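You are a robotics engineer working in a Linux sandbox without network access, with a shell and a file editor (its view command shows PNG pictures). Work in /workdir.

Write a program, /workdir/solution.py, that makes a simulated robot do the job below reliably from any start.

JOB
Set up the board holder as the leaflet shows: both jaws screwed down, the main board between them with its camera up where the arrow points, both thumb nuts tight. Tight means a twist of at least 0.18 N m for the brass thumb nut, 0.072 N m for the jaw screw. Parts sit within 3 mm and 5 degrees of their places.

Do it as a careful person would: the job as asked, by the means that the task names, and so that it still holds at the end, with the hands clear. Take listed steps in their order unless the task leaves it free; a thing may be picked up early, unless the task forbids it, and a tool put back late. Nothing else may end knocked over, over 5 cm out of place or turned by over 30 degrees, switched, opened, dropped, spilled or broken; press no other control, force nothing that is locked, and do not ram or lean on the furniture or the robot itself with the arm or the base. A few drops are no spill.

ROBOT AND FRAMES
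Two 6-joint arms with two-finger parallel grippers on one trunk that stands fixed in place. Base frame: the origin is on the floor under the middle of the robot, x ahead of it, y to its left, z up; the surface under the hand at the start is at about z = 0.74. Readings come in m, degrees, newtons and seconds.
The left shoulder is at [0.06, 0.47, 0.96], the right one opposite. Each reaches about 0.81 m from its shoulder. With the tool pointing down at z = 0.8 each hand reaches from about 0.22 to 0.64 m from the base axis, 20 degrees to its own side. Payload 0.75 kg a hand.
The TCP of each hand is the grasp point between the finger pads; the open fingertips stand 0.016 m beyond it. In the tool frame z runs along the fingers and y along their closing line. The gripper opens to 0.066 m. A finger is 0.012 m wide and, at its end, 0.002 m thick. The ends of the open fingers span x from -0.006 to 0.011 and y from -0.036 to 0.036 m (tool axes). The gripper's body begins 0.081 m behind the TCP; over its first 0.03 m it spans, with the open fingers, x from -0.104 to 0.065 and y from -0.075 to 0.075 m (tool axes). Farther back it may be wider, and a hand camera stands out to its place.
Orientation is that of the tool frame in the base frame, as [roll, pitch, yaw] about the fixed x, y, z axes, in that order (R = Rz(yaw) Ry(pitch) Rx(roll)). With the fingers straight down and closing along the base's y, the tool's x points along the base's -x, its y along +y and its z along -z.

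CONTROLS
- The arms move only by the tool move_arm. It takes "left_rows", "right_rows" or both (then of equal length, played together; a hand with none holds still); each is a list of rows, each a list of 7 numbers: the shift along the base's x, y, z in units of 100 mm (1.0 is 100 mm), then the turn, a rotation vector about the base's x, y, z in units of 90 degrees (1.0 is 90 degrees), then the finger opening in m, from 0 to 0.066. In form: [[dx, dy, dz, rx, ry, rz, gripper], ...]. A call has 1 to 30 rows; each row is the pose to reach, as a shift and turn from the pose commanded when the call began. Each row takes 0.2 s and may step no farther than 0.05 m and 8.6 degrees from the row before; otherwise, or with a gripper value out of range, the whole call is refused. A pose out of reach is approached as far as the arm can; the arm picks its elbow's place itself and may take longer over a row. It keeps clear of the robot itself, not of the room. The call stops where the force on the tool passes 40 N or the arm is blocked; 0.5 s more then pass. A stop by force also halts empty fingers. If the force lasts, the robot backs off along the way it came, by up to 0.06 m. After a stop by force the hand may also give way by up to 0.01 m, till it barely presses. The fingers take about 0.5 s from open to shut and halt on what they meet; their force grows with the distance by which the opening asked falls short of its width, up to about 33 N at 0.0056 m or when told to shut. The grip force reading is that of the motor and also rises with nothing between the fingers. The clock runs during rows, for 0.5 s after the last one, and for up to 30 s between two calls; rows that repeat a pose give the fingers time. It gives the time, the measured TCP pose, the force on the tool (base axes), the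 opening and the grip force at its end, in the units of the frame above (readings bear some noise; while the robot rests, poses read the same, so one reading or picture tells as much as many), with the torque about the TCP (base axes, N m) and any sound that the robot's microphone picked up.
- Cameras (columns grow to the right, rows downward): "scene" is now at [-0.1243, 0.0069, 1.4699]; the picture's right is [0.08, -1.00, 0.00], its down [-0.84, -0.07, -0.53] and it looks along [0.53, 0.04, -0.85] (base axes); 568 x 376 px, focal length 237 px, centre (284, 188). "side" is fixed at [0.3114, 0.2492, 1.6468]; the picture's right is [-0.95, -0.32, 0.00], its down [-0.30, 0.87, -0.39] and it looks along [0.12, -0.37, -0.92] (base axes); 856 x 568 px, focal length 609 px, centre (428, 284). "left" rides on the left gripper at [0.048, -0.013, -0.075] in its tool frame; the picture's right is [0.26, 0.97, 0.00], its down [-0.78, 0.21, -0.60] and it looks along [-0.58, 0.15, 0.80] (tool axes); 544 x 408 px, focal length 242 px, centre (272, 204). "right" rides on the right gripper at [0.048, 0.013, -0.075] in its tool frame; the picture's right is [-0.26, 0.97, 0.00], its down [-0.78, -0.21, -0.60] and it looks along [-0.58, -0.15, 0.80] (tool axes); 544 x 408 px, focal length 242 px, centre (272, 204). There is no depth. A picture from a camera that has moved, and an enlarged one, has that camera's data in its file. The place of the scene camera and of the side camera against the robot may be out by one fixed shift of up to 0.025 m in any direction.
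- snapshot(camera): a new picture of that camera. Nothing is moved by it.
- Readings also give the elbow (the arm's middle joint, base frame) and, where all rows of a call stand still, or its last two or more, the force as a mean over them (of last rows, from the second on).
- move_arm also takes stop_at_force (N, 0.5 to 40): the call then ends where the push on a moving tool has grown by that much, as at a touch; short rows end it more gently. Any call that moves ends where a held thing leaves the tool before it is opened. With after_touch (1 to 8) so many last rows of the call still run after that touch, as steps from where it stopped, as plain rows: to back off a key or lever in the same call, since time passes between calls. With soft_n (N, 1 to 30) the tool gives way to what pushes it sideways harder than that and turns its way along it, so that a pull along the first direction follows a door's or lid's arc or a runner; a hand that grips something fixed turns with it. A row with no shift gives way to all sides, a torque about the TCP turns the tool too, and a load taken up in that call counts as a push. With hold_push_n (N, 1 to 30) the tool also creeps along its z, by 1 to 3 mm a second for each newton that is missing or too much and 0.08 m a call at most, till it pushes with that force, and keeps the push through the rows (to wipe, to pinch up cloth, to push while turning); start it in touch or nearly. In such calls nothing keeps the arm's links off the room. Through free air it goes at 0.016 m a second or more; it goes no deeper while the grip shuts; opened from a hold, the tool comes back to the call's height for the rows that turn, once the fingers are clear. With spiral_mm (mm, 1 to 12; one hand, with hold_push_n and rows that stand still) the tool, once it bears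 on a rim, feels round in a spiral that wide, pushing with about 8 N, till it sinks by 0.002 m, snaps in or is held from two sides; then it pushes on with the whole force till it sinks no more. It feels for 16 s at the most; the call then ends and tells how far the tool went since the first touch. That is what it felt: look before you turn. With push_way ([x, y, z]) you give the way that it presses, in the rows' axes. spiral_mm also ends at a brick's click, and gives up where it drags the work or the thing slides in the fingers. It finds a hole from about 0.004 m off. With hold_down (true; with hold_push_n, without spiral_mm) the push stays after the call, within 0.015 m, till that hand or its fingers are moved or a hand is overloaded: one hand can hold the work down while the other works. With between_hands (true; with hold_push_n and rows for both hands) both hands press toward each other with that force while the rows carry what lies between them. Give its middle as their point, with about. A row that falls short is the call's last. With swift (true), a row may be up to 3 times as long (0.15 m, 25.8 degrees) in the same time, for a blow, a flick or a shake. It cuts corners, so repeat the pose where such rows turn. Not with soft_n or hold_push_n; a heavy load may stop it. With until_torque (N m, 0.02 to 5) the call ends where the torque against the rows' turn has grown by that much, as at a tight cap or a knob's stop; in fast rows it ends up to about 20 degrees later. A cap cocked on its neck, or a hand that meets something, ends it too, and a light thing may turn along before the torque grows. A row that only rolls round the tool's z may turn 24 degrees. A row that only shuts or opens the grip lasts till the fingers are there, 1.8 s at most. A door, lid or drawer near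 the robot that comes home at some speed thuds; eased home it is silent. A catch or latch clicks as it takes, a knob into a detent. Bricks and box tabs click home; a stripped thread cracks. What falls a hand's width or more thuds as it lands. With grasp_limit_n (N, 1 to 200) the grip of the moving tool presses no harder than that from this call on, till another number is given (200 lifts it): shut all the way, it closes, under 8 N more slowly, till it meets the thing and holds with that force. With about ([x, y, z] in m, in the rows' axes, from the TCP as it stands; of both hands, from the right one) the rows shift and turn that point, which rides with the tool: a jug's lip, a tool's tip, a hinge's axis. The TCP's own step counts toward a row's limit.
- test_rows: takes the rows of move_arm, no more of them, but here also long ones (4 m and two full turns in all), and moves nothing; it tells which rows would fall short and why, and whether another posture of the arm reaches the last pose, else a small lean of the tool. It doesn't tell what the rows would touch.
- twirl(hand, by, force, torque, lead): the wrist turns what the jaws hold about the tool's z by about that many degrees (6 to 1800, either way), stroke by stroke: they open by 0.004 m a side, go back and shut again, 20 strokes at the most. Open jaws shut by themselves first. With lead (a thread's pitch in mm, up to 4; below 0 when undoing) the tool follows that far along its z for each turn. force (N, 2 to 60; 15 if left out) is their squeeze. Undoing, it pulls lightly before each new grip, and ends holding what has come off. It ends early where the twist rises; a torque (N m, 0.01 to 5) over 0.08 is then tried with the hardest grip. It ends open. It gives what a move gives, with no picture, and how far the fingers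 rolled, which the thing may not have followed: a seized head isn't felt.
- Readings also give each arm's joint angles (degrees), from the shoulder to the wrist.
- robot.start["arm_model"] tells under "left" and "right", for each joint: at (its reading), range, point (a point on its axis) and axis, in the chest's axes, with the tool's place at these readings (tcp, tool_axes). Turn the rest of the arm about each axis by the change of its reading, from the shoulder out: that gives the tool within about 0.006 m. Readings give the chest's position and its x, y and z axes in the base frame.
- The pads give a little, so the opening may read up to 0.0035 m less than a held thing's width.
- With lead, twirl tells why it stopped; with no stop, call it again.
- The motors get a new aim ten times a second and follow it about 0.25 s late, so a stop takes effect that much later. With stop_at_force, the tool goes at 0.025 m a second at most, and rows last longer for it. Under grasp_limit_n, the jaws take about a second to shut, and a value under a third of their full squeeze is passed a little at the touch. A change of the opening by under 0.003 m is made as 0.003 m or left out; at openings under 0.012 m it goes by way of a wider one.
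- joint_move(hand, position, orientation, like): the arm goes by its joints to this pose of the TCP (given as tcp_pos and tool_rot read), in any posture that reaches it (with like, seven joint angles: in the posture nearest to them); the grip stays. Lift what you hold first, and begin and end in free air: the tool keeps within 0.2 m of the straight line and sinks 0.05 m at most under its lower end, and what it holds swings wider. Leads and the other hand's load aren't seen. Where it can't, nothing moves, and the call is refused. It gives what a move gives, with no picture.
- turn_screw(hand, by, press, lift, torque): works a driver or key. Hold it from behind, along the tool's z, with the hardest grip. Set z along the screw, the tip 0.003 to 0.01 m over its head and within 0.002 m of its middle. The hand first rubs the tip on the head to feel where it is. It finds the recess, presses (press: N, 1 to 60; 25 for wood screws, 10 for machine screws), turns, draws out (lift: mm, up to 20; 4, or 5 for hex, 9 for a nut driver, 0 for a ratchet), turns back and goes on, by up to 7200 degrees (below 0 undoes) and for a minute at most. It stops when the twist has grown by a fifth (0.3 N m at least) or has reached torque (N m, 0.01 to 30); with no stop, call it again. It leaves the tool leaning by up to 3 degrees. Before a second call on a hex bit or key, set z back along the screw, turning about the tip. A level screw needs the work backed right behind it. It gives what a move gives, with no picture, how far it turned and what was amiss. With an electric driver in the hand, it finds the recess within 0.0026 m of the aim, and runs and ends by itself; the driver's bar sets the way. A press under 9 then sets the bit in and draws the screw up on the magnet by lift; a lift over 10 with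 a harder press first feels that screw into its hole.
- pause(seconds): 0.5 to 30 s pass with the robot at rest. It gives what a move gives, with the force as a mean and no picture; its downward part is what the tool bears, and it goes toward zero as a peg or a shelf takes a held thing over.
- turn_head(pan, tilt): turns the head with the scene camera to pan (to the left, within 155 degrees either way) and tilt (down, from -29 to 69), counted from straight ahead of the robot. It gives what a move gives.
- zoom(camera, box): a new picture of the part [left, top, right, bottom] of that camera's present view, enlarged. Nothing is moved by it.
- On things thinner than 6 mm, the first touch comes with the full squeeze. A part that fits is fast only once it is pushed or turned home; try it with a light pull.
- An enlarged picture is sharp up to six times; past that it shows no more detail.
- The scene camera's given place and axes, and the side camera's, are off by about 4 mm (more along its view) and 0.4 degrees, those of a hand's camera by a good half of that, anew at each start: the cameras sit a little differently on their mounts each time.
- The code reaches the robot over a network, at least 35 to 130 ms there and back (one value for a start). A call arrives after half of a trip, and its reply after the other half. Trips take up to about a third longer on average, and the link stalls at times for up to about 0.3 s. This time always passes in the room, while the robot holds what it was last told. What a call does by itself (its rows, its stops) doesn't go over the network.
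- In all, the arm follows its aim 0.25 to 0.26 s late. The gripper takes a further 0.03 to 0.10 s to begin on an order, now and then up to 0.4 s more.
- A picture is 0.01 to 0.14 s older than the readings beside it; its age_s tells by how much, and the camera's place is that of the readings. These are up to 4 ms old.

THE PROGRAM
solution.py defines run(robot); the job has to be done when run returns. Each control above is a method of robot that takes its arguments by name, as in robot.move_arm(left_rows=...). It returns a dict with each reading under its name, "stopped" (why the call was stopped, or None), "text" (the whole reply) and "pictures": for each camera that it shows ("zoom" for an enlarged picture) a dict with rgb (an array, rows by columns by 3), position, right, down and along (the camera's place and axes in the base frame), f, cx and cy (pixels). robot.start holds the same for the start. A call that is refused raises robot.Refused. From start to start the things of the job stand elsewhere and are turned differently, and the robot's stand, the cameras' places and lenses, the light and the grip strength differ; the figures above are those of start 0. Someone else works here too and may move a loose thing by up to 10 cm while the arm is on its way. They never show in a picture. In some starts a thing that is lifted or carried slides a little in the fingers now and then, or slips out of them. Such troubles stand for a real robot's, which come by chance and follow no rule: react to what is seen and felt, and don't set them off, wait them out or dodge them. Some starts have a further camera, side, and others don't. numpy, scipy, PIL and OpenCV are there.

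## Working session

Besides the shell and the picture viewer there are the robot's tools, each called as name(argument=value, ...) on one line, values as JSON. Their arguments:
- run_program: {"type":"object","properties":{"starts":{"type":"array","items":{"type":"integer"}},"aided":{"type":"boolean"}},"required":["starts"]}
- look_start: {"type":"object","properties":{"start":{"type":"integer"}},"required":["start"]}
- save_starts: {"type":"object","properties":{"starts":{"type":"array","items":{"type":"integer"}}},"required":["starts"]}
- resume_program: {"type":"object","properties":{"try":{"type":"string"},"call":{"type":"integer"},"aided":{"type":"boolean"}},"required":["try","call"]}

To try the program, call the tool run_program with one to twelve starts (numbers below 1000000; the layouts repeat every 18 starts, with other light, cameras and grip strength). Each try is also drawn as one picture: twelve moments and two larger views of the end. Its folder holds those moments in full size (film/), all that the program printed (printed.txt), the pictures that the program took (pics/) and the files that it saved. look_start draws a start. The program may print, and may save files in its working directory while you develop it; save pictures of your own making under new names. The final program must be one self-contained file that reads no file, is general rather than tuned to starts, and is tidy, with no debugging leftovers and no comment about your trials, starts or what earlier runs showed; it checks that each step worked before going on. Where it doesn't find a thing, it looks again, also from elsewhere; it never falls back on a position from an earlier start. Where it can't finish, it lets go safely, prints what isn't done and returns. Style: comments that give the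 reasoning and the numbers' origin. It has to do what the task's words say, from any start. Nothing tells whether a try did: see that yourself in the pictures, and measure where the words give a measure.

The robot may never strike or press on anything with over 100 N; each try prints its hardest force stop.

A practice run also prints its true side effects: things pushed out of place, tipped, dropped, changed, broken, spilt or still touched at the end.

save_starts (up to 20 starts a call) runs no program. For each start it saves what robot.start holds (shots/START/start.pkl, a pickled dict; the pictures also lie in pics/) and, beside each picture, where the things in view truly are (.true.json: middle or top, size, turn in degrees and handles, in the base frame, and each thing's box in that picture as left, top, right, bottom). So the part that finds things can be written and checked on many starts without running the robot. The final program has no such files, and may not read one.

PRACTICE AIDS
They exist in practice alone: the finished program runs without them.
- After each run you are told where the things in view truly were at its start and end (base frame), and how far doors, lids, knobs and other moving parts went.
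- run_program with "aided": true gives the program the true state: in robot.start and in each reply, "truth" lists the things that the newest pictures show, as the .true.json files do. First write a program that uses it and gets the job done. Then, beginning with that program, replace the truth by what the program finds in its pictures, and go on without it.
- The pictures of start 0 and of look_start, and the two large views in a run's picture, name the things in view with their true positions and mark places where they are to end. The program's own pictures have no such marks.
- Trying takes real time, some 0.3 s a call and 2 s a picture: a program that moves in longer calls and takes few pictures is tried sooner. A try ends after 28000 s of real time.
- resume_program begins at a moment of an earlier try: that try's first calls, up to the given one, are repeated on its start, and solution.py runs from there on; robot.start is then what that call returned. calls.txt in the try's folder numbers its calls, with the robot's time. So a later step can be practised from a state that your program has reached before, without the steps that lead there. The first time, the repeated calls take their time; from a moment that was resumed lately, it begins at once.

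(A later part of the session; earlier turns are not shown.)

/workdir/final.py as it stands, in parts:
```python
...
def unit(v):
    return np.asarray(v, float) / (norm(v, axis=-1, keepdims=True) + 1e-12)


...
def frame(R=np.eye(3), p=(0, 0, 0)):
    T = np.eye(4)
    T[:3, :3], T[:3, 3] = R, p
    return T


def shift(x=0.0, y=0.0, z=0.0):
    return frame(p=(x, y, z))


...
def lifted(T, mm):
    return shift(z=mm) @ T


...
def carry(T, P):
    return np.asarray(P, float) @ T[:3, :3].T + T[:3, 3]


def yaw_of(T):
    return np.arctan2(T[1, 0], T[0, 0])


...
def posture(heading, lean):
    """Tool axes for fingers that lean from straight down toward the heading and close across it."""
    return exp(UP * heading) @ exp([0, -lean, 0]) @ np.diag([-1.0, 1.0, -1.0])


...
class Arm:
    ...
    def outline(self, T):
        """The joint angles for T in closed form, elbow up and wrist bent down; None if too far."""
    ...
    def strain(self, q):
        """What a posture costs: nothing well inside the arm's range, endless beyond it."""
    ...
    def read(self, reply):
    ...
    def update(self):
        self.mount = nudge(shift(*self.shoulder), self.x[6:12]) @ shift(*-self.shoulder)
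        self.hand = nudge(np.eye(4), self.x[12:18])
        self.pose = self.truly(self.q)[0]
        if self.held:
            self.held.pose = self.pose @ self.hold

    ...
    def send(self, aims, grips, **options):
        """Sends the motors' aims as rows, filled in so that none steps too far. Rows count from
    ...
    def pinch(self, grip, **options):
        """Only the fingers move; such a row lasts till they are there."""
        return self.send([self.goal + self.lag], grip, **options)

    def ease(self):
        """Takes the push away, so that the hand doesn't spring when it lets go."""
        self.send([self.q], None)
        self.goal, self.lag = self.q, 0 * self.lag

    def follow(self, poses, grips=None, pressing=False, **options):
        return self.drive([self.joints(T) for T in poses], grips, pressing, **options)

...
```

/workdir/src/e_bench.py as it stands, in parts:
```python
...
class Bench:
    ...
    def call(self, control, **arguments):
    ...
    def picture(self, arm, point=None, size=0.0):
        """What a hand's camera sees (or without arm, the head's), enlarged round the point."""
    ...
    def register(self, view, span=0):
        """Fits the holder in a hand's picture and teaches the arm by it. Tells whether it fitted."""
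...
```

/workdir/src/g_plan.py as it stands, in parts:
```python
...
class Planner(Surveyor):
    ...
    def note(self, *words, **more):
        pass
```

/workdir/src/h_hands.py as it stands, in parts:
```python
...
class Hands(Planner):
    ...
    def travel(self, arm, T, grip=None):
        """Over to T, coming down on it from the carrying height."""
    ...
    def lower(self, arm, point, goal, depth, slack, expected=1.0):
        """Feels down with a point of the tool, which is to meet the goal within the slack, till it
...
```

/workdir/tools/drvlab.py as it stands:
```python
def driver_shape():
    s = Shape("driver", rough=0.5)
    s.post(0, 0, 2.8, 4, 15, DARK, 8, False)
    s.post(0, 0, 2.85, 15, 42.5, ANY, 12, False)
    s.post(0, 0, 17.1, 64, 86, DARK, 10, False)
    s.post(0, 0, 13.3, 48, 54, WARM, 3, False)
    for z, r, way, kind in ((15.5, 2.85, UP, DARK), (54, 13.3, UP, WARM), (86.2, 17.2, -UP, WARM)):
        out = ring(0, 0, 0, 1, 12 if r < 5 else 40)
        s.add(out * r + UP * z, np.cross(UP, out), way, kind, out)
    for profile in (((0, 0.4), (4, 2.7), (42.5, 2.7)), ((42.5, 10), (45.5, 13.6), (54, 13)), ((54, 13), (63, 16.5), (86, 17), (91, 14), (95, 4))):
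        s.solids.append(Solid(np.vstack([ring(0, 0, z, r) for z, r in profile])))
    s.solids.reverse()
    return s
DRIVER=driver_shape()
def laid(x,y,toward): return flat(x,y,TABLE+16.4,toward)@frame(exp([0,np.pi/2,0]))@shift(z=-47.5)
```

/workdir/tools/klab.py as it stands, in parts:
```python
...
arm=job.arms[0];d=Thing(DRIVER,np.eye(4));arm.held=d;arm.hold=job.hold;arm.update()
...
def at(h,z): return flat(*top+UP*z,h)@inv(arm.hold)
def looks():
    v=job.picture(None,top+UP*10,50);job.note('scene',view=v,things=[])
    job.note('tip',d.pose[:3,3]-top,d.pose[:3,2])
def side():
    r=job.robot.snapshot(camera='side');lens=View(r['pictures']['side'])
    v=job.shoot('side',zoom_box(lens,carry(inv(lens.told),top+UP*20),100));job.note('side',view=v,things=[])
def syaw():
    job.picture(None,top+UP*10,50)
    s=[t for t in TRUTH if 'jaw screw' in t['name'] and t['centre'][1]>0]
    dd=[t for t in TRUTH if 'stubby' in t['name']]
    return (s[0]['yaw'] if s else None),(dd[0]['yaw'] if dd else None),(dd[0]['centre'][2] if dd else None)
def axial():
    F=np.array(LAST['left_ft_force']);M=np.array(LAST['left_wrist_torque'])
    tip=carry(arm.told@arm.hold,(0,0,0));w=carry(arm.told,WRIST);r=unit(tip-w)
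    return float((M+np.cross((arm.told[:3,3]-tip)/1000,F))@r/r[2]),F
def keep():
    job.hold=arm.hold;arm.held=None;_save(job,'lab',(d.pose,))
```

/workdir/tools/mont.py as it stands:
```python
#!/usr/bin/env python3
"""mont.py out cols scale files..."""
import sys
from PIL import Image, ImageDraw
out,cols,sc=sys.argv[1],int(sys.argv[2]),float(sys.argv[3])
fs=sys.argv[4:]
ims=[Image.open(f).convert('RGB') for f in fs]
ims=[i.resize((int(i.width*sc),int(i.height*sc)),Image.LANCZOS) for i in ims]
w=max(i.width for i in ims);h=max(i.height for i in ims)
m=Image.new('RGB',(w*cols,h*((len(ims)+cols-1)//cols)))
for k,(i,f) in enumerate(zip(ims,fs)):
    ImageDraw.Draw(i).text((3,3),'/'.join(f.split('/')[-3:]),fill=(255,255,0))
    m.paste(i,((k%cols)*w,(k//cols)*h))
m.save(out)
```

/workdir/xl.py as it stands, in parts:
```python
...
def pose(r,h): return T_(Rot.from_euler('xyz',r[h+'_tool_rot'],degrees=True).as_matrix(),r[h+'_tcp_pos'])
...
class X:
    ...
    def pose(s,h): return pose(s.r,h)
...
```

View /tmp/a.png

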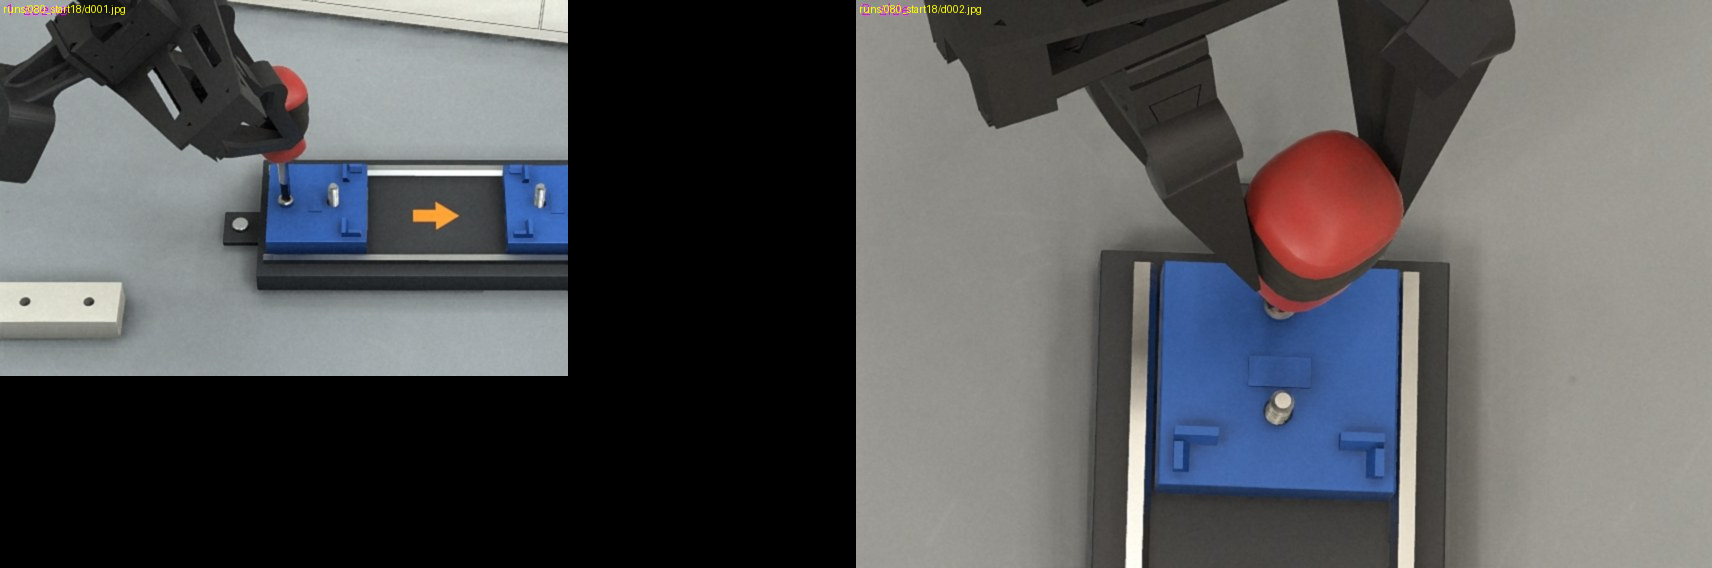

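```bash
cd /workdir; echo /workdir/runs/080_start18/ck964_lab.pkl > resume.txt; tail -1 runs/080_start18/calls.txt
cat > probe.py <<'E'
def probe(job,pose):
    globals()['job']=job;exec(open('/workdir/tools/klab.py').read(),globals())
    job.note('free',*axial())
    arm.go(at(rad(295),4),at(rad(305),4),at(rad(312),4))
    job.lower(arm,arm.hold[:3,3],top+[0,1,0],4,.6,3)
    job.note('down',d.pose[:3,3]-top,*axial());looks()
    for h in list(range(309,236,-3)):
        r=arm.follow([shift(0,1,0)@at(rad(h),-8)],pressing=True)
        arm.send([arm.goal+arm.lag]*5,None)
        t,F=axial();job.note(h,'%.1f'%deg(yaw_of(d.pose)),d.pose[:3,3]-top,'%.3f'%t,F,syaw())
        if r['stopped'] or abs(t)>.6: break
    keep()
E
```

```text
966 1153.1 s zoom
```

resume_program(try="080_start18", call=966, aided=true)

```text
start 18: the program ran to its end; ended at 1153 s after 0 calls; force stops 0; side effects: bh driver is still touched; picture: runs/081_start18/film.png
truly, at the start (base frame, m): blue holder jaw middle [0.502, 0.169, 0.748], turned 127.0 degrees; blue holder jaw middle [0.485, -0.204, 0.748], turned 13.0 degrees; green main board middle [0.334, 0.076, 0.742], turned -103.0 degrees; jaw screw middle [0.42, 0.205, 0.755], turned -90.0 degrees; jaw screw middle [0.42, 0.169, 0.755], turned -90.0 degrees; brass thumb nut middle [0.412, -0.186, 0.746], turned -58.0 degrees; brass thumb nut middle [0.444, -0.312, 0.746], turned 1.0 degrees; stubby screwdriver middle [0.328, 0.217, 0.756], turned -102.0 degrees; leaflet middle [0.748, -0.065, 0.873], turned -100.0 degrees
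truly, at the end (base frame, m): blue holder jaw middle [0.485, 0.042, 0.762], turned 90.0 degrees; blue holder jaw middle [0.485, -0.097, 0.762], turned -90.0 degrees; green main board middle [0.334, 0.076, 0.742], turned -103.0 degrees; jaw screw middle [0.485, -0.115, 0.759], turned 36.0 degrees; jaw screw middle [0.485, 0.06, 0.759], turned 10.0 degrees; brass thumb nut middle [0.412, -0.186, 0.746], turned -58.0 degrees; brass thumb nut middle [0.444, -0.312, 0.746], turned 1.0 degrees; stubby screwdriver middle [0.483, 0.064, 0.818], turned 138.0 degrees; leaflet middle [0.748, -0.065, 0.873], turned -100.0 degrees; yellow screwdriver middle [0.368, -0.735, 0.81], turned 137.0 degrees
Traceback (most recent call last):
  File "<string>", line 50, in run
  File "<string>", line 3, in probe
  File "<string>", line 17, in axial
NameError: name 'LAST' is not defined
```

```bash
cd /workdir; cat runs/081_start18/log.txt | grep -v step
```

```text
Traceback (most recent call last):
  File "<string>", line 50, in run
  File "<string>", line 3, in probe
  File "<string>", line 17, in axial
NameError: name 'LAST' is not defined
end t=0/3
```

```bash
cd /workdir; sed -i "s/    job.note('free',\*axial())/    job.picture(arm);job.note('free',*axial())/" probe.py
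```

```text
(no output)
```

resume_program(try="080_start18", call=966, aided=true)

```text
start 18: the program ran to its end; ended at 1153 s after 1 calls; force stops 0; side effects: bh driver is still touched; picture: runs/082_start18/film.png
truly, at the start (base frame, m): blue holder jaw middle [0.502, 0.169, 0.748], turned 127.0 degrees; blue holder jaw middle [0.485, -0.204, 0.748], turned 13.0 degrees; green main board middle [0.334, 0.076, 0.742], turned -103.0 degrees; jaw screw middle [0.42, 0.205, 0.755], turned -90.0 degrees; jaw screw middle [0.42, 0.169, 0.755], turned -90.0 degrees; brass thumb nut middle [0.412, -0.186, 0.746], turned -58.0 degrees; brass thumb nut middle [0.444, -0.312, 0.746], turned 1.0 degrees; stubby screwdriver middle [0.328, 0.217, 0.756], turned -102.0 degrees; leaflet middle [0.748, -0.065, 0.873], turned -100.0 degrees
truly, at the end (base frame, m): blue holder jaw middle [0.485, 0.042, 0.762], turned 90.0 degrees; blue holder jaw middle [0.485, -0.097, 0.762], turned -90.0 degrees; green main board middle [0.334, 0.076, 0.742], turned -103.0 degrees; jaw screw middle [0.485, -0.115, 0.759], turned 36.0 degrees; jaw screw middle [0.485, 0.06, 0.759], turned 10.0 degrees; brass thumb nut middle [0.412, -0.186, 0.746], turned -58.0 degrees; brass thumb nut middle [0.444, -0.312, 0.746], turned 1.0 degrees; stubby screwdriver middle [0.483, 0.064, 0.818], turned 138.0 degrees; leaflet middle [0.748, -0.065, 0.873], turned -100.0 degrees; yellow screwdriver middle [0.368, -0.735, 0.81], turned 137.0 degrees
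Traceback (most recent call last):
  File "<string>", line 50, in run
  File "<string>", line 3, in probe
  File "<string>", line 17, in axial
KeyError: 'left_ft_force'
```

```bash
cd /workdir; cat runs/082_start18/log.txt | grep -v step
```

```text
Traceback (most recent call last):
  File "<string>", line 50, in run
  File "<string>", line 3, in probe
  File "<string>", line 17, in axial
KeyError: 'left_ft_force'
end t=0/0
```

```bash
cd /workdir; sed -i "s/    job.picture(arm);job.note('free',\*axial())/    job.call('pause',seconds=1);job.note('free',*axial())/; s/job.note('down',d.pose\[:3,3\]-top,\*axial());looks()/job.note('down',d.pose[:3,3]-top,*axial());looks()/" probe.py
```

```text
(no output)
```

resume_program(try="080_start18", call=966, aided=true)

```text
start 18: the program ran to its end; ended at 1234 s after 93 calls; force stops 0; side effects: bh driver is still touched; picture: runs/083_start18/film.png
truly, at the start (base frame, m): blue holder jaw middle [0.502, 0.169, 0.748], turned 127.0 degrees; blue holder jaw middle [0.485, -0.204, 0.748], turned 13.0 degrees; green main board middle [0.334, 0.076, 0.742], turned -103.0 degrees; jaw screw middle [0.42, 0.205, 0.755], turned -90.0 degrees; jaw screw middle [0.42, 0.169, 0.755], turned -90.0 degrees; brass thumb nut middle [0.412, -0.186, 0.746], turned -58.0 degrees; brass thumb nut middle [0.444, -0.312, 0.746], turned 1.0 degrees; stubby screwdriver middle [0.328, 0.217, 0.756], turned -102.0 degrees; leaflet middle [0.748, -0.065, 0.873], turned -100.0 degrees
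truly, at the end (base frame, m): blue holder jaw middle [0.485, 0.042, 0.762], turned 90.0 degrees; blue holder jaw middle [0.485, -0.097, 0.762], turned -90.0 degrees; green main board middle [0.334, 0.076, 0.742], turned -103.0 degrees; jaw screw middle [0.485, -0.115, 0.759], turned 36.0 degrees; jaw screw middle [0.485, 0.06, 0.759], turned -18.0 degrees; brass thumb nut middle [0.412, -0.186, 0.746], turned -58.0 degrees; brass thumb nut middle [0.444, -0.312, 0.746], turned 1.0 degrees; stubby screwdriver middle [0.486, 0.061, 0.815], turned 68.0 degrees; leaflet middle [0.748, -0.065, 0.873], turned -100.0 degrees; yellow screwdriver middle [0.368, -0.735, 0.81], turned 137.0 degrees
```

```bash
cd /workdir; cat runs/083_start18/log.txt | grep -v step
```

```text
c965 free -0.08 [-3.6 2.2 1.3]
c981 down [0.79 0.29 -0.80] -0.10 [-0.9 1.0 2.6]
c982 scene #1
c982 tip [0.79 0.29 -0.80] [0.0 -0.0 1.0]
c985 309 -50.9 [2.6 -2.3 -1.0] -0.056 [-3.8 2.7 5.8] (10.00 135.00 0.82)
c988 306 -54.1 [2.4 -2.8 -1.2] -0.142 [-7.7 6.7 2.3] (10.00 130.00 0.82)
c991 303 -57.0 [2.2 -2.7 -1.2] -0.160 [-7.8 6.0 1.9] (10.00 129.00 0.82)
c994 300 -60.2 [2.0 -2.8 -1.1] -0.133 [-7.4 6.1 2.5] (10.00 124.00 0.82)
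c997 297 -62.8 [1.7 -3.0 -1.2] -0.199 [-8.6 6.8 2.2] (10.00 121.00 0.82)
c1000 294 -65.9 [1.3 -2.6 -1.1] -0.088 [-6.5 4.7 2.5] (10.00 117.00 0.82)
c1003 291 -69.3 [1.4 -2.8 -0.8] -0.198 [-7.4 5.8 3.2] (10.00 116.00 0.82)
c1006 288 -71.9 [1.3 -3.2 -0.8] -0.231 [-10.1 6.7 4.7] (10.00 113.00 0.82)
c1009 285 -75.1 [1.2 -3.2 -0.8] -0.186 [-9.0 6.4 3.6] (11.00 109.00 0.82)
c1012 282 -77.9 [0.9 -3.1 -0.8] -0.193 [-8.1 6.3 2.9] (11.00 105.00 0.82)
c1015 279 -81.2 [0.8 -3.2 -1.0] -0.185 [-8.6 6.1 2.6] (11.00 101.00 0.82)
c1018 276 -84.2 [0.5 -3.4 -1.7] -0.168 [-9.5 6.2 2.3] (11.00 99.00 0.81)
c1021 273 -86.8 [0.7 -3.3 -1.7] -0.094 [-7.5 5.6 3.9] (11.00 97.00 0.81)
c1024 270 -89.8 [0.3 -3.6 -2.0] -0.151 [-5.0 3.0 5.5] (11.00 95.00 0.81)
c1027 267 -92.7 [0.0 -3.7 -1.9] -0.247 [-10.9 7.2 3.9] (11.00 90.00 0.81)
c1030 264 -95.7 [-0.2 -3.6 -1.8] -0.216 [-12.2 7.4 3.5] (8.00 88.00 0.81)
c1033 261 -98.6 [-0.6 -3.7 -1.7] -0.216 [-11.8 8.8 4.4] (5.00 85.00 0.81)
c1036 258 -101.3 [-0.8 -3.7 -1.8] -0.050 [-9.8 6.3 3.7] (2.00 84.00 0.81)
c1039 255 -104.2 [-0.9 -3.8 -1.8] -0.128 [-13.1 8.9 3.4] (-1.00 81.00 0.81)
c1042 252 -107.2 [-1.1 -3.6 -1.9] -0.168 [-13.4 8.9 3.8] (-4.00 79.00 0.81)
c1045 249 -109.9 [-1.1 -3.6 -2.0] -0.188 [-16.0 10.1 5.6] (-7.00 77.00 0.81)
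c1048 246 -112.5 [-1.4 -3.3 -2.0] -0.151 [-15.0 11.1 6.0] (-9.00 75.00 0.81)
c1051 243 -115.9 [-1.5 -3.1 -2.0] -0.140 [-15.5 9.6 3.4] (-12.00 71.00 0.81)
c1054 240 -118.5 [-1.9 -2.9 -1.9] -0.100 [-15.4 10.3 4.9] (-15.00 69.00 0.81)
c1057 237 -121.5 [-1.6 -2.9 -1.8] -0.054 [-14.5 9.3 4.3] (-18.00 68.00 0.81)
end t=1234/86
```

```bash
cd /workdir; ls runs/083_start18/ck*; echo /workdir/runs/083_start18/ck1057_lab.pkl > resume.txt; tail -1 runs/083_start18/calls.txt
cat > probe.py <<'E'
def probe(job,pose):
    globals()['job']=job;exec(open('/workdir/tools/klab.py').read(),globals())
    def mean(n=6):
        o=[]
        for k in range(n):
            job.call('pause',seconds=.5);t,F=axial();o.append([t,*F])
        o=np.array(o);return '%.3f+-%.3f'%(o[:,0].mean(),o[:,0].std()/n**.5),o[:,1:].mean(0)
    job.note('start',*mean())
    h=deg(yaw_of(d.pose))%360
    for cyc in range(3):
        xy=(d.pose[:3,3]-top)*(1,1,0);arm.ease()
        arm.go(lifted(arm.pose,3),lifted(arm.pose,7))
        h0=h+(70 if cyc==0 else 70)
        arm.follow([shift(*xy)@at(rad(a),5) for a in np.linspace(h,h0+6,12)]+[shift(*xy)@at(rad(h0+3),5),shift(*xy)@at(rad(h0),5)])
        job.note('free',h0,*mean())
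        off=np.array([2.2,-2.6,0])
        job.lower(arm,arm.hold[:3,3],top+off,4,.6,3)
        job.note('down',d.pose[:3,3]-top,*mean())
        for h in np.arange(h0-5,h0-71,-5):
            now=(d.pose[:3,3]-top)*(1,1,0)
            r=arm.follow([shift(*now)@at(rad(h),-9)],pressing=True)
            job.note('%.0f'%h,'%.0f'%(deg(yaw_of(d.pose))%360),d.pose[:3,3]-top,*mean(),syaw()[0])
            if r['stopped']: break
    keep()
E
```

```text
runs/083_start18/ck1057_lab.pkl
1059 1234.3 s zoom
```

resume_program(try="083_start18", call=1059, aided=true)

```text
start 18: the program ran to its end; ended at 1386 s after 155 calls; force stops 0; side effects: bh driver is still touched; picture: runs/084_start18/film.png
truly, at the start (base frame, m): blue holder jaw middle [0.502, 0.169, 0.748], turned 127.0 degrees; blue holder jaw middle [0.485, -0.204, 0.748], turned 13.0 degrees; green main board middle [0.334, 0.076, 0.742], turned -103.0 degrees; jaw screw middle [0.42, 0.205, 0.755], turned -90.0 degrees; jaw screw middle [0.42, 0.169, 0.755], turned -90.0 degrees; brass thumb nut middle [0.412, -0.186, 0.746], turned -58.0 degrees; brass thumb nut middle [0.444, -0.312, 0.746], turned 1.0 degrees; stubby screwdriver middle [0.328, 0.217, 0.756], turned -102.0 degrees; leaflet middle [0.748, -0.065, 0.873], turned -100.0 degrees
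truly, at the end (base frame, m): blue holder jaw middle [0.486, 0.042, 0.762], turned 90.0 degrees; blue holder jaw middle [0.485, -0.097, 0.762], turned -90.0 degrees; green main board middle [0.334, 0.076, 0.742], turned -103.0 degrees; jaw screw middle [0.485, -0.115, 0.759], turned 36.0 degrees; jaw screw middle [0.485, 0.06, 0.759], turned -19.0 degrees; brass thumb nut middle [0.412, -0.186, 0.746], turned -58.0 degrees; brass thumb nut middle [0.444, -0.312, 0.746], turned 1.0 degrees; stubby screwdriver middle [0.475, 0.044, 0.821], turned 57.0 degrees; leaflet middle [0.748, -0.065, 0.873], turned -100.0 degrees; yellow screwdriver middle [0.368, -0.735, 0.81], turned 137.0 degrees
File "/workdir/src/d_arm.py", line 218, in follow
    return self.drive([self.joints(T) for T in poses], grips, pressing, **options)
                       ~~~~~~~~~~~^^^
  File "/workdir/src/d_arm.py", line 115, in joints
    raise Trouble("a pose is out of the %s arm's reach" % self.side)
<run_path>.Trouble: a pose is out of the left arm's reach
```

```bash
cd /workdir; cat runs/084_start18/log.txt | grep -v step
```

```text
c1063 start 0.042+-0.008 [-11.7 7.1 5.4]
c1072 free 308.47 -0.109+-0.005 [-5.2 4.5 0.8]
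c1098 down [2.8 -3.1 -1.0] -0.073+-0.008 [-5.7 5.2 6.2]
c1106 303 304 [4.0 -6.5 -1.4] -0.090+-0.010 [-6.2 5.4 7.3] -18.00
c1114 298 299 [4.5 -9.9 -1.9] -0.087+-0.016 [-7.0 4.9 7.0] -18.00
c1122 293 294 [4.3 -12.4 -2.4] -0.084+-0.012 [-6.8 5.0 6.4] -18.00
c1130 288 289 [4.2 -15.6 -3.1] -0.105+-0.014 [-6.9 5.0 6.5] -18.00
c1138 283 284 [3.4 -18.4 -4.0] -0.129+-0.014 [-6.6 4.0 6.1] -18.00
c1146 278 279 [1.9 -20.3 -4.6] -0.170+-0.011 [-8.2 5.5 5.8] -18.00
c1154 273 274 [0.5 -22.9 -5.8] -0.113+-0.009 [-8.5 5.5 5.5] -18.00
c1162 268 269 [-2.0 -24.4 -6.4] -0.190+-0.011 [-9.1 6.2 5.2] -18.00
c1170 263 264 [-4.0 -25.3 -7.2] -0.177+-0.012 [-7.0 5.1 5.2] -18.00
c1178 258 259 [-6.5 -26.5 -7.8] -0.236+-0.017 [-10.5 7.6 4.4] -18.00
c1186 253 254 [-9.5 -27.8 -9.0] -0.218+-0.016 [-10.6 7.7 4.1] -18.00
c1194 248 248 [-12.4 -27.9 -9.9] -0.293+-0.012 [-12.1 8.8 3.3] -18.00
c1202 243 244 [-15.6 -28.3 -10.9] -0.284+-0.007 [-12.0 9.7 3.8] -18.00
c1210 238 239 [-18.0 -28.2 -11.3] -0.311+-0.014 [-11.8 9.6 2.9] -19.00
Traceback (most recent call last):
  File "<string>", line 50, in run
  File "<string>", line 14, in probe
  File "/workdir/src/d_arm.py", line 218, in follow
    return self.drive([self.joints(T) for T in poses], grips, pressing, **options)
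                       ~~~~~~~~~~~^^^
  File "/workdir/src/d_arm.py", line 115, in joints
    raise Trouble("a pose is out of the %s arm's reach" % self.side)
<run_path>.Trouble: a pose is out of the left arm's reach
end t=1385/231
```

```bash
cd /workdir; 
cat > probe.py <<'E'
def probe(job,pose):
    globals()['job']=job;exec(open('/workdir/tools/klab.py').read(),globals())
    def mean(n=5):
        o=[]
        for k in range(n):
            job.call('pause',seconds=.5);t,F=axial();o.append([t,*F,np.array(LAST['left_wrist_torque'])@arm.told[:3,2]])
        o=np.array(o);return '%.3f tz %.3f'%(o[:,0].mean(),o[:,4].mean()),o[:,1:4].mean(0)
    job.note('start',*mean())
    arm.ease();job.note('eased',d.pose[:3,3]-top,*mean())
    pad=carry(d.pose,UP*70);tip=top-UP*1.5;z=unit(pad-tip)
    arm.hold=inv(arm.pose)@frame(exp(np.cross(d.pose[:3,2],z))@d.pose[:3,:3],tip);arm.update()
    h=238
    for cyc in range(3):
        arm.ease();arm.go(lifted(arm.pose,3),lifted(arm.pose,7))
        h0=308
        arm.follow([at(rad(a),5) for a in np.linspace(h,h0+6,12)]+[at(rad(h0+3),5),at(rad(h0),5)])
        if cyc:
            job.lower(arm,arm.hold[:3,3],top,4,.6,3)
            job.note('down',d.pose[:3,3]-top,*mean());looks()
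        for h in np.arange(h0-5,h0-71,-5):
            r=arm.follow([at(rad(h),-9 if cyc else 5)],pressing=True)
            job.note('%.0f'%h,'%.0f'%(deg(yaw_of(d.pose))%360),d.pose[:3,3]-top,*mean(),syaw()[0] if cyc else '')
            if r['stopped']: break
    keep()
E
```

```text
(no output)
```

resume_program(try="083_start18", call=1059, aided=true)

```text
start 18: the program ran to its end; ended at 1582 s after 354 calls; force stops 0; side effects: bh driver is still touched; picture: runs/085_start18/film.png
truly, at the start (base frame, m): blue holder jaw middle [0.502, 0.169, 0.748], turned 127.0 degrees; blue holder jaw middle [0.485, -0.204, 0.748], turned 13.0 degrees; green main board middle [0.334, 0.076, 0.742], turned -103.0 degrees; jaw screw middle [0.42, 0.205, 0.755], turned -90.0 degrees; jaw screw middle [0.42, 0.169, 0.755], turned -90.0 degrees; brass thumb nut middle [0.412, -0.186, 0.746], turned -58.0 degrees; brass thumb nut middle [0.444, -0.312, 0.746], turned 1.0 degrees; stubby screwdriver middle [0.328, 0.217, 0.756], turned -102.0 degrees; leaflet middle [0.748, -0.065, 0.873], turned -100.0 degrees
truly, at the end (base frame, m): blue holder jaw middle [0.485, 0.042, 0.762], turned 90.0 degrees; blue holder jaw middle [0.485, -0.097, 0.762], turned -90.0 degrees; green main board middle [0.334, 0.076, 0.742], turned -103.0 degrees; jaw screw middle [0.485, -0.115, 0.759], turned 36.0 degrees; jaw screw middle [0.485, 0.06, 0.759], turned -21.0 degrees; brass thumb nut middle [0.412, -0.186, 0.746], turned -58.0 degrees; brass thumb nut middle [0.444, -0.312, 0.746], turned 1.0 degrees; stubby screwdriver middle [0.487, 0.063, 0.818], turned 64.0 degrees; leaflet middle [0.748, -0.065, 0.873], turned -100.0 degrees; yellow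 screwdriver middle [0.368, -0.735, 0.81], turned 137.0 degrees
```

```bash
cd /workdir; cat runs/085_start18/log.txt | grep -v step | cut -d' ' -f2-
```

```text
start 0.040 tz -0.357 [-11.8 7.3 5.3]
eased [-0.9 -2.8 -2.0] -0.015 tz -0.103 [-3.7 2.7 -2.9]
303 303 [-0.4 3.3 3.9] -0.162 tz 0.070 [-7.0 5.8 1.2] 
298 298 [-0.5 3.8 3.9] -0.187 tz 0.072 [-7.2 5.7 0.8] 
293 293 [-0.3 4.1 3.9] -0.207 tz 0.064 [-7.9 6.2 0.9] 
288 288 [-0.3 3.2 4.2] -0.227 tz 0.076 [-7.4 5.2 1.1] 
283 283 [0.4 2.8 4.1] -0.202 tz 0.062 [-5.8 4.4 1.3] 
278 278 [-0.3 3.2 3.6] -0.255 tz 0.058 [-8.3 5.9 0.7] 
273 273 [-0.7 2.2 3.2] -0.257 tz 0.046 [-8.4 5.8 1.1] 
268 268 [-0.3 2.4 2.5] -0.306 tz 0.052 [-9.4 6.7 1.0] 
263 263 [-1.5 1.4 2.6] -0.236 tz -0.037 [-9.9 6.5 0.6] 
258 258 [-1.7 1.7 3.0] -0.239 tz -0.054 [-10.3 7.1 0.7] 
253 253 [-0.7 0.9 2.7] -0.279 tz -0.050 [-11.5 7.3 0.1] 
248 248 [-0.4 1.8 1.9] -0.312 tz -0.046 [-12.0 8.4 0.5] 
243 244 [-1.1 1.9 1.4] -0.341 tz -0.039 [-12.7 8.7 0.4] 
238 238 [-1.0 1.8 1.6] -0.376 tz -0.034 [-13.9 8.9 -0.1] 
down [-0.43 -0.22 -0.79] -0.049 tz 0.025 [-1.7 0.9 8.6]
scene #1
tip [-0.18 -0.53 -0.85] [0.0 0.0 1.0]
303 303 [0.5 -2.2 -0.8] -0.096 tz 0.032 [-4.7 3.1 7.4] -18.00
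298 298 [0.4 -2.7 -0.6] -0.112 tz 0.023 [-5.9 3.8 7.0] -18.00
293 293 [0.5 -3.0 -0.7] -0.128 tz 0.004 [-7.2 4.9 7.5] -18.00
288 288 [0.1 -3.7 -0.8] -0.064 tz -0.011 [-4.4 2.1 6.1] -18.00
283 283 [-0.1 -3.7 -0.9] -0.040 tz -0.034 [-2.3 0.8 8.6] -18.00
278 278 [-0.6 -3.9 -0.8] -0.168 tz 0.001 [-7.4 3.7 6.4] -18.00
273 273 [-1.2 -4.0 -0.6] -0.131 tz -0.011 [-6.5 3.5 6.6] -18.00
268 268 [-1.0 -3.9 -0.8] -0.113 tz -0.109 [-8.4 5.6 8.4] -18.00
263 263 [-1.8 -3.8 -0.9] -0.159 tz -0.054 [-8.2 4.5 7.6] -18.00
258 258 [-1.9 -3.7 -0.7] -0.169 tz -0.095 [-9.2 5.9 7.8] -18.00
253 253 [-2.4 -3.6 -1.1] -0.077 tz -0.069 [-5.0 2.5 7.8] -18.00
248 248 [-2.9 -3.4 -1.9] -0.205 tz -0.120 [-11.1 6.8 7.7] -18.00
243 244 [-3.2 -3.4 -2.0] -0.199 tz -0.164 [-12.2 7.5 8.4] -18.00
238 240 [-3.3 -3.1 -2.1] -0.093 tz -0.306 [-13.3 8.7 9.0] -21.00
down [1.0 -0.4 0.2] -0.042 tz 0.049 [0.1 0.2 6.0]
scene #2
tip [1.5 -0.8 0.1] [0.0 0.0 1.0]
303 303 [-0.15 -0.12 0.36] -0.023 tz -0.006 [-2.4 1.8 3.8] -21.00
298 298 [-0.45 -0.47 0.45] -0.048 tz -0.056 [-6.9 5.4 3.3] -21.00
293 293 [-0.72 -0.56 0.34] -0.151 tz 0.025 [-7.0 4.6 3.6] -21.00
288 288 [-0.8 -1.0 0.5] -0.147 tz 0.010 [-7.0 4.4 3.7] -21.00
283 283 [-1.1 -0.7 0.4] -0.191 tz 0.028 [-7.5 4.5 3.3] -21.00
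278 278 [-0.5 -1.2 0.4] -0.136 tz 0.019 [-5.2 3.6 3.4] -21.00
273 273 [-1.1 -0.7 0.4] -0.192 tz -0.023 [-8.5 6.2 2.6] -21.00
268 268 [-1.4 -0.7 0.5] -0.245 tz 0.022 [-8.1 5.4 3.1] -21.00
263 263 [-1.5 -1.2 0.4] -0.211 tz -0.000 [-7.8 5.2 4.3] -21.00
258 258 [-1.7 -1.1 0.4] -0.208 tz -0.073 [-9.8 6.5 4.2] -21.00
253 253 [-1.8 -1.3 0.4] -0.231 tz -0.045 [-9.8 6.2 3.6] -21.00
248 249 [-2.0 -1.3 0.5] -0.264 tz -0.055 [-11.0 6.9 4.4] -21.00
243 243 [-2.3 -1.5 0.3] -0.289 tz -0.061 [-12.3 6.9 4.4] -21.00
238 238 [-1.9 -1.8 0.4] -0.344 tz -0.028 [-12.7 8.1 4.2] -21.00
t=1581/301
```

```bash
cd /workdir; 
cat > probe.py <<'E'
def probe(job,pose):
    globals()['job']=job;exec(open('/workdir/tools/klab.py').read(),globals())
    def mean(n=6):
        o=[]
        for k in range(n):
            job.call('pause',seconds=.5);o.append([np.array(LAST['left_wrist_torque'])@arm.told[:3,2],*LAST['left_ft_force']])
        o=np.array(o);return 'tz %.3f'%(-o[:,0].mean()),o[:,1:4].mean(0)
    arm.ease()
    pad=carry(d.pose,UP*70);tip=top-UP*1.5;z=unit(pad-tip)
    arm.hold=inv(arm.pose)@frame(exp(np.cross(d.pose[:3,2],z))@d.pose[:3,:3],tip);arm.update()
    padtool=carry(arm.hold,UP*70);job.note('pad',padtool,HL(arm.pose))
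    def hand(h,l,z): R=posture(rad(h),rad(l));return frame(R,top+UP*(68.5+z)-R@padtool)
    h=57
    job.note([arm.strain(arm.outline(hand(a,0,0))) for a in range(-60,200,20)])
    arm.follow([hand(h,-30,-2),hand(h,-30,-4)],pressing=True)
    arm.pinch(0,grasp_limit_n=10)
    arm.follow([hand(h,l,-4) for l in np.linspace(-30,3,16)]+[hand(h,0,-4)],pressing=True)
    arm.pinch(0,grasp_limit_n=200);job.note('grip',arm.width,arm.squeeze,carry(arm.pose,padtool)-top,HL(arm.pose));looks()
    job.note(syaw())
    job.padtool=padtool;keep()
E
```

```text
(no output)
```

resume_program(try="083_start18", call=1059, aided=true)

```text
start 18: the program ran to its end; ended at 1243 s after 7 calls; force stops 0; side effects: bh driver is still touched; picture: runs/086_start18/film.png
truly, at the start (base frame, m): blue holder jaw middle [0.502, 0.169, 0.748], turned 127.0 degrees; blue holder jaw middle [0.485, -0.204, 0.748], turned 13.0 degrees; green main board middle [0.334, 0.076, 0.742], turned -103.0 degrees; jaw screw middle [0.42, 0.205, 0.755], turned -90.0 degrees; jaw screw middle [0.42, 0.169, 0.755], turned -90.0 degrees; brass thumb nut middle [0.412, -0.186, 0.746], turned -58.0 degrees; brass thumb nut middle [0.444, -0.312, 0.746], turned 1.0 degrees; stubby screwdriver middle [0.328, 0.217, 0.756], turned -102.0 degrees; leaflet middle [0.748, -0.065, 0.873], turned -100.0 degrees
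truly, at the end (base frame, m): blue holder jaw middle [0.485, 0.042, 0.762], turned 90.0 degrees; blue holder jaw middle [0.485, -0.097, 0.762], turned -90.0 degrees; green main board middle [0.334, 0.076, 0.742], turned -103.0 degrees; jaw screw middle [0.485, -0.115, 0.759], turned 36.0 degrees; jaw screw middle [0.485, 0.06, 0.759], turned -18.0 degrees; brass thumb nut middle [0.412, -0.186, 0.746], turned -58.0 degrees; brass thumb nut middle [0.444, -0.312, 0.746], turned 1.0 degrees; stubby screwdriver middle [0.495, 0.071, 0.822], turned 54.0 degrees; leaflet middle [0.748, -0.065, 0.873], turned -100.0 degrees; yellow screwdriver middle [0.368, -0.735, 0.81], turned 137.0 degrees
```

```bash
cd /workdir; cat runs/086_start18/log.txt | grep -v step; tail -1 runs/086_start18/calls.txt; rm -f /tmp/a.png; python tools/mont.py /tmp/a.png 1 1.5 runs/086_start18/d001.jpg
```

```text
c1058 pad [4.4 0.1 6.2] (h59 l-30)
c1058 (inf inf inf inf inf inf inf 2.73 2.10 2.16 inf 1.93 2.23)
c1062 grip 33.20 31.00 [2.9 -2.6 69.9] (h56 l0)
c1063 scene #1
c1063 tip [26.7 27.1 11.1] [-0.34 -0.42 0.84]
c1064 (-18.00 54.00 0.82)
end t=1242/7
1066 1243.1 s zoom
```

View /tmp/a.png

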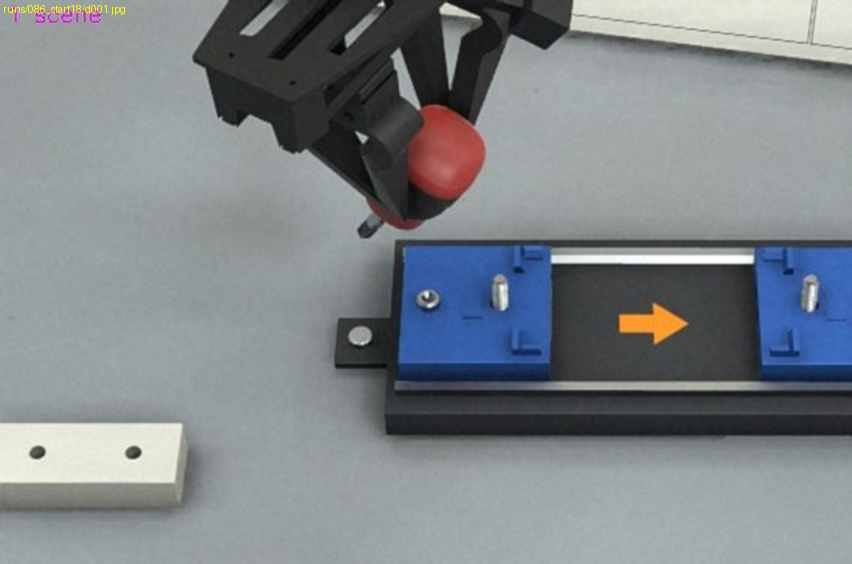

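```bash
cd /workdir; ls runs/086_start18/ck*; echo /workdir/runs/086_start18/ck1064_lab.pkl > resume.txt
cat > probe.py <<'E'
def probe(job,pose):
    globals()['job']=job;exec(open('/workdir/tools/klab.py').read(),globals())
    padtool=job.padtool;arm.ease()
    def hand(h,l,p): R=posture(rad(h),rad(l));return frame(R,p-R@padtool)
    jaw=max(job.fitted[:2],key=lambda t:t.pose[1,3]);tip=np.r_[jaw.pose[0,3],jaw.pose[1,3]+30+2.5,760]
    def pad(t): return tip+70*np.array([0,np.sin(rad(t)),np.cos(rad(t))])
    job.travel(arm,hand(-90,0,pad(33)+[0,10,20]));arm.go(hand(-90,0,pad(33)+[0,6,0]));job.register(job.picture(arm))
    arm.follow([hand(-90,0,pad(t)) for t in np.linspace(33,3,16)],pressing=True)
    job.note(carry(arm.pose,padtool)-tip,LAST['left_ft_force']);looks()
    t=np.arcsin((carry(arm.pose,padtool)-tip)[1]/70);arm.ease()
    z=np.array([0,np.sin(t),np.cos(t)]);arm.hold=inv(arm.pose)@frame(exp(np.cross(d.pose[:3,2],z))@d.pose[:3,:3],carry(arm.pose,padtool)-70*z);arm.update()
    arm.go(shift(0,8,0)@arm.pose,shift(0,8,25)@arm.pose)
    job.travel(arm,at(rad(270),15));arm.go(at(rad(270),6));job.register(job.picture(arm))
    job.lower(arm,arm.hold[:3,3],top+UP*2,0,.6,-1)
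    job.note(HL(arm.pose),[round(arm.strain(arm.outline(at(rad(a),0))),1) for a in range(120,400,20)])
    looks();side();job.note(syaw());keep()
E
```

```text
runs/086_start18/ck1064_lab.pkl
```

resume_program(try="086_start18", call=1066, aided=true)

```text
start 18: the program ran to its end; ended at 1257 s after 6 calls; force stops 0; side effects: bh driver is still touched; picture: runs/087_start18/film.png
truly, at the start (base frame, m): blue holder jaw middle [0.502, 0.169, 0.748], turned 127.0 degrees; blue holder jaw middle [0.485, -0.204, 0.748], turned 13.0 degrees; green main board middle [0.334, 0.076, 0.742], turned -103.0 degrees; jaw screw middle [0.42, 0.205, 0.755], turned -90.0 degrees; jaw screw middle [0.42, 0.169, 0.755], turned -90.0 degrees; brass thumb nut middle [0.412, -0.186, 0.746], turned -58.0 degrees; brass thumb nut middle [0.444, -0.312, 0.746], turned 1.0 degrees; stubby screwdriver middle [0.328, 0.217, 0.756], turned -102.0 degrees; leaflet middle [0.748, -0.065, 0.873], turned -100.0 degrees
truly, at the end (base frame, m): blue holder jaw middle [0.485, 0.042, 0.762], turned 90.0 degrees; blue holder jaw middle [0.485, -0.097, 0.762], turned -90.0 degrees; green main board middle [0.334, 0.076, 0.742], turned -103.0 degrees; jaw screw middle [0.485, -0.115, 0.759], turned 36.0 degrees; jaw screw middle [0.485, 0.06, 0.759], turned -18.0 degrees; brass thumb nut middle [0.412, -0.186, 0.746], turned -58.0 degrees; brass thumb nut middle [0.444, -0.312, 0.746], turned 1.0 degrees; stubby screwdriver middle [0.491, 0.076, 0.806], turned -74.0 degrees; leaflet middle [0.748, -0.065, 0.873], turned -100.0 degrees; yellow screwdriver middle [0.368, -0.735, 0.81], turned 137.0 degrees
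Traceback (most recent call last):
  File "<string>", line 50, in run
  File "<string>", line 9, in probe
  File "<string>", line 12, in _note
ValueError: The truth value of an array with more than one element is ambiguous. Use a.any() or a.all()
```

```bash
cd /workdir; cat runs/087_start18/log.txt | grep -v step; tail -1 runs/087_start18/calls.txt; rm -f /tmp/a.png; python tools/mont.py /tmp/a.png 3 1 runs/087_start18/d00*.jpg
```

```text
c1069 reg l True [0.24 -0.28 -0.25 -0.02 0.01 -0.00] (h-90 l0)
Traceback (most recent call last):
  File "<string>", line 50, in run
  File "<string>", line 9, in probe
  File "<string>", line 12, in _note
ValueError: The truth value of an array with more than one element is ambiguous. Use a.any() or a.all()
end t=1256/18
1072 1256.6 s move_armTraceback (most recent call last):
  File "/workdir/tools/mont.py", line 7, in <module>
    ims=[Image.open(f).convert('RGB') for f in fs]
         ~~~~~~~~~~^^^
    fp = builtins.open(filename, "rb")
FileNotFoundError: [Errno 2] No such file or directory: 'runs/087_start18/d00*.jpg'
```

View /tmp/a.png

```text
The path /tmp/a.png does not exist. Please provide a valid path.
```

```bash
cd /workdir; sed -i "s/job.note(carry(arm.pose,padtool)-tip,LAST/job.note('at',carry(arm.pose,padtool)-tip,LAST/" probe.py
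```

```text
(no output)
```

resume_program(try="086_start18", call=1066, aided=true)

```text
start 18: the program ran to its end; ended at 1278 s after 27 calls; force stops 0; side effects: bh driver is still touched; picture: runs/088_start18/film.png
truly, at the start (base frame, m): blue holder jaw middle [0.502, 0.169, 0.748], turned 127.0 degrees; blue holder jaw middle [0.485, -0.204, 0.748], turned 13.0 degrees; green main board middle [0.334, 0.076, 0.742], turned -103.0 degrees; jaw screw middle [0.42, 0.205, 0.755], turned -90.0 degrees; jaw screw middle [0.42, 0.169, 0.755], turned -90.0 degrees; brass thumb nut middle [0.412, -0.186, 0.746], turned -58.0 degrees; brass thumb nut middle [0.444, -0.312, 0.746], turned 1.0 degrees; stubby screwdriver middle [0.328, 0.217, 0.756], turned -102.0 degrees; leaflet middle [0.748, -0.065, 0.873], turned -100.0 degrees
truly, at the end (base frame, m): blue holder jaw middle [0.485, 0.042, 0.762], turned 90.0 degrees; blue holder jaw middle [0.485, -0.097, 0.762], turned -90.0 degrees; green main board middle [0.334, 0.076, 0.742], turned -103.0 degrees; jaw screw middle [0.485, -0.115, 0.759], turned 36.0 degrees; jaw screw middle [0.485, 0.06, 0.759], turned -18.0 degrees; brass thumb nut middle [0.412, -0.186, 0.746], turned -58.0 degrees; brass thumb nut middle [0.444, -0.312, 0.746], turned 1.0 degrees; stubby screwdriver middle [0.484, 0.065, 0.819], turned 115.0 degrees; leaflet middle [0.748, -0.065, 0.873], turned -100.0 degrees; yellow screwdriver middle [0.368, -0.735, 0.81], turned 137.0 degrees
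```

```bash
cd /workdir; cat runs/088_start18/log.txt | grep -v step; tail -1 runs/088_start18/calls.txt; rm -f /tmp/a.png; python tools/mont.py /tmp/a.png 3 1 runs/088_start18/d00*.jpg
```

```text
c1069 reg l True [0.68 -0.27 0.30 -0.05 -0.09 0.06] (h-90 l0)
c1070 at [5.0 7.3 68.0] (-14.60 16.40 1.20)
c1071 scene #1
c1071 tip [2.6 -16.7 -0.5] [0.03 0.54 0.84]
c1078 reg l False [0.00 0.00 0.00 0.00 0.00 0.00] (h91 l-7) #2
c1087 (h91 l-7) (inf inf inf inf inf inf 1.80 0.30 0.00 0.30 inf 0.00 0.10 0.50)
c1088 scene #3
c1088 tip [-1.1 -0.3 1.3] [0.0 0.0 1.0]
c1089 side #4
c1090 (-18.00 115.00 0.82)
end t=1277/28
1093 1277.8 s zoom
```

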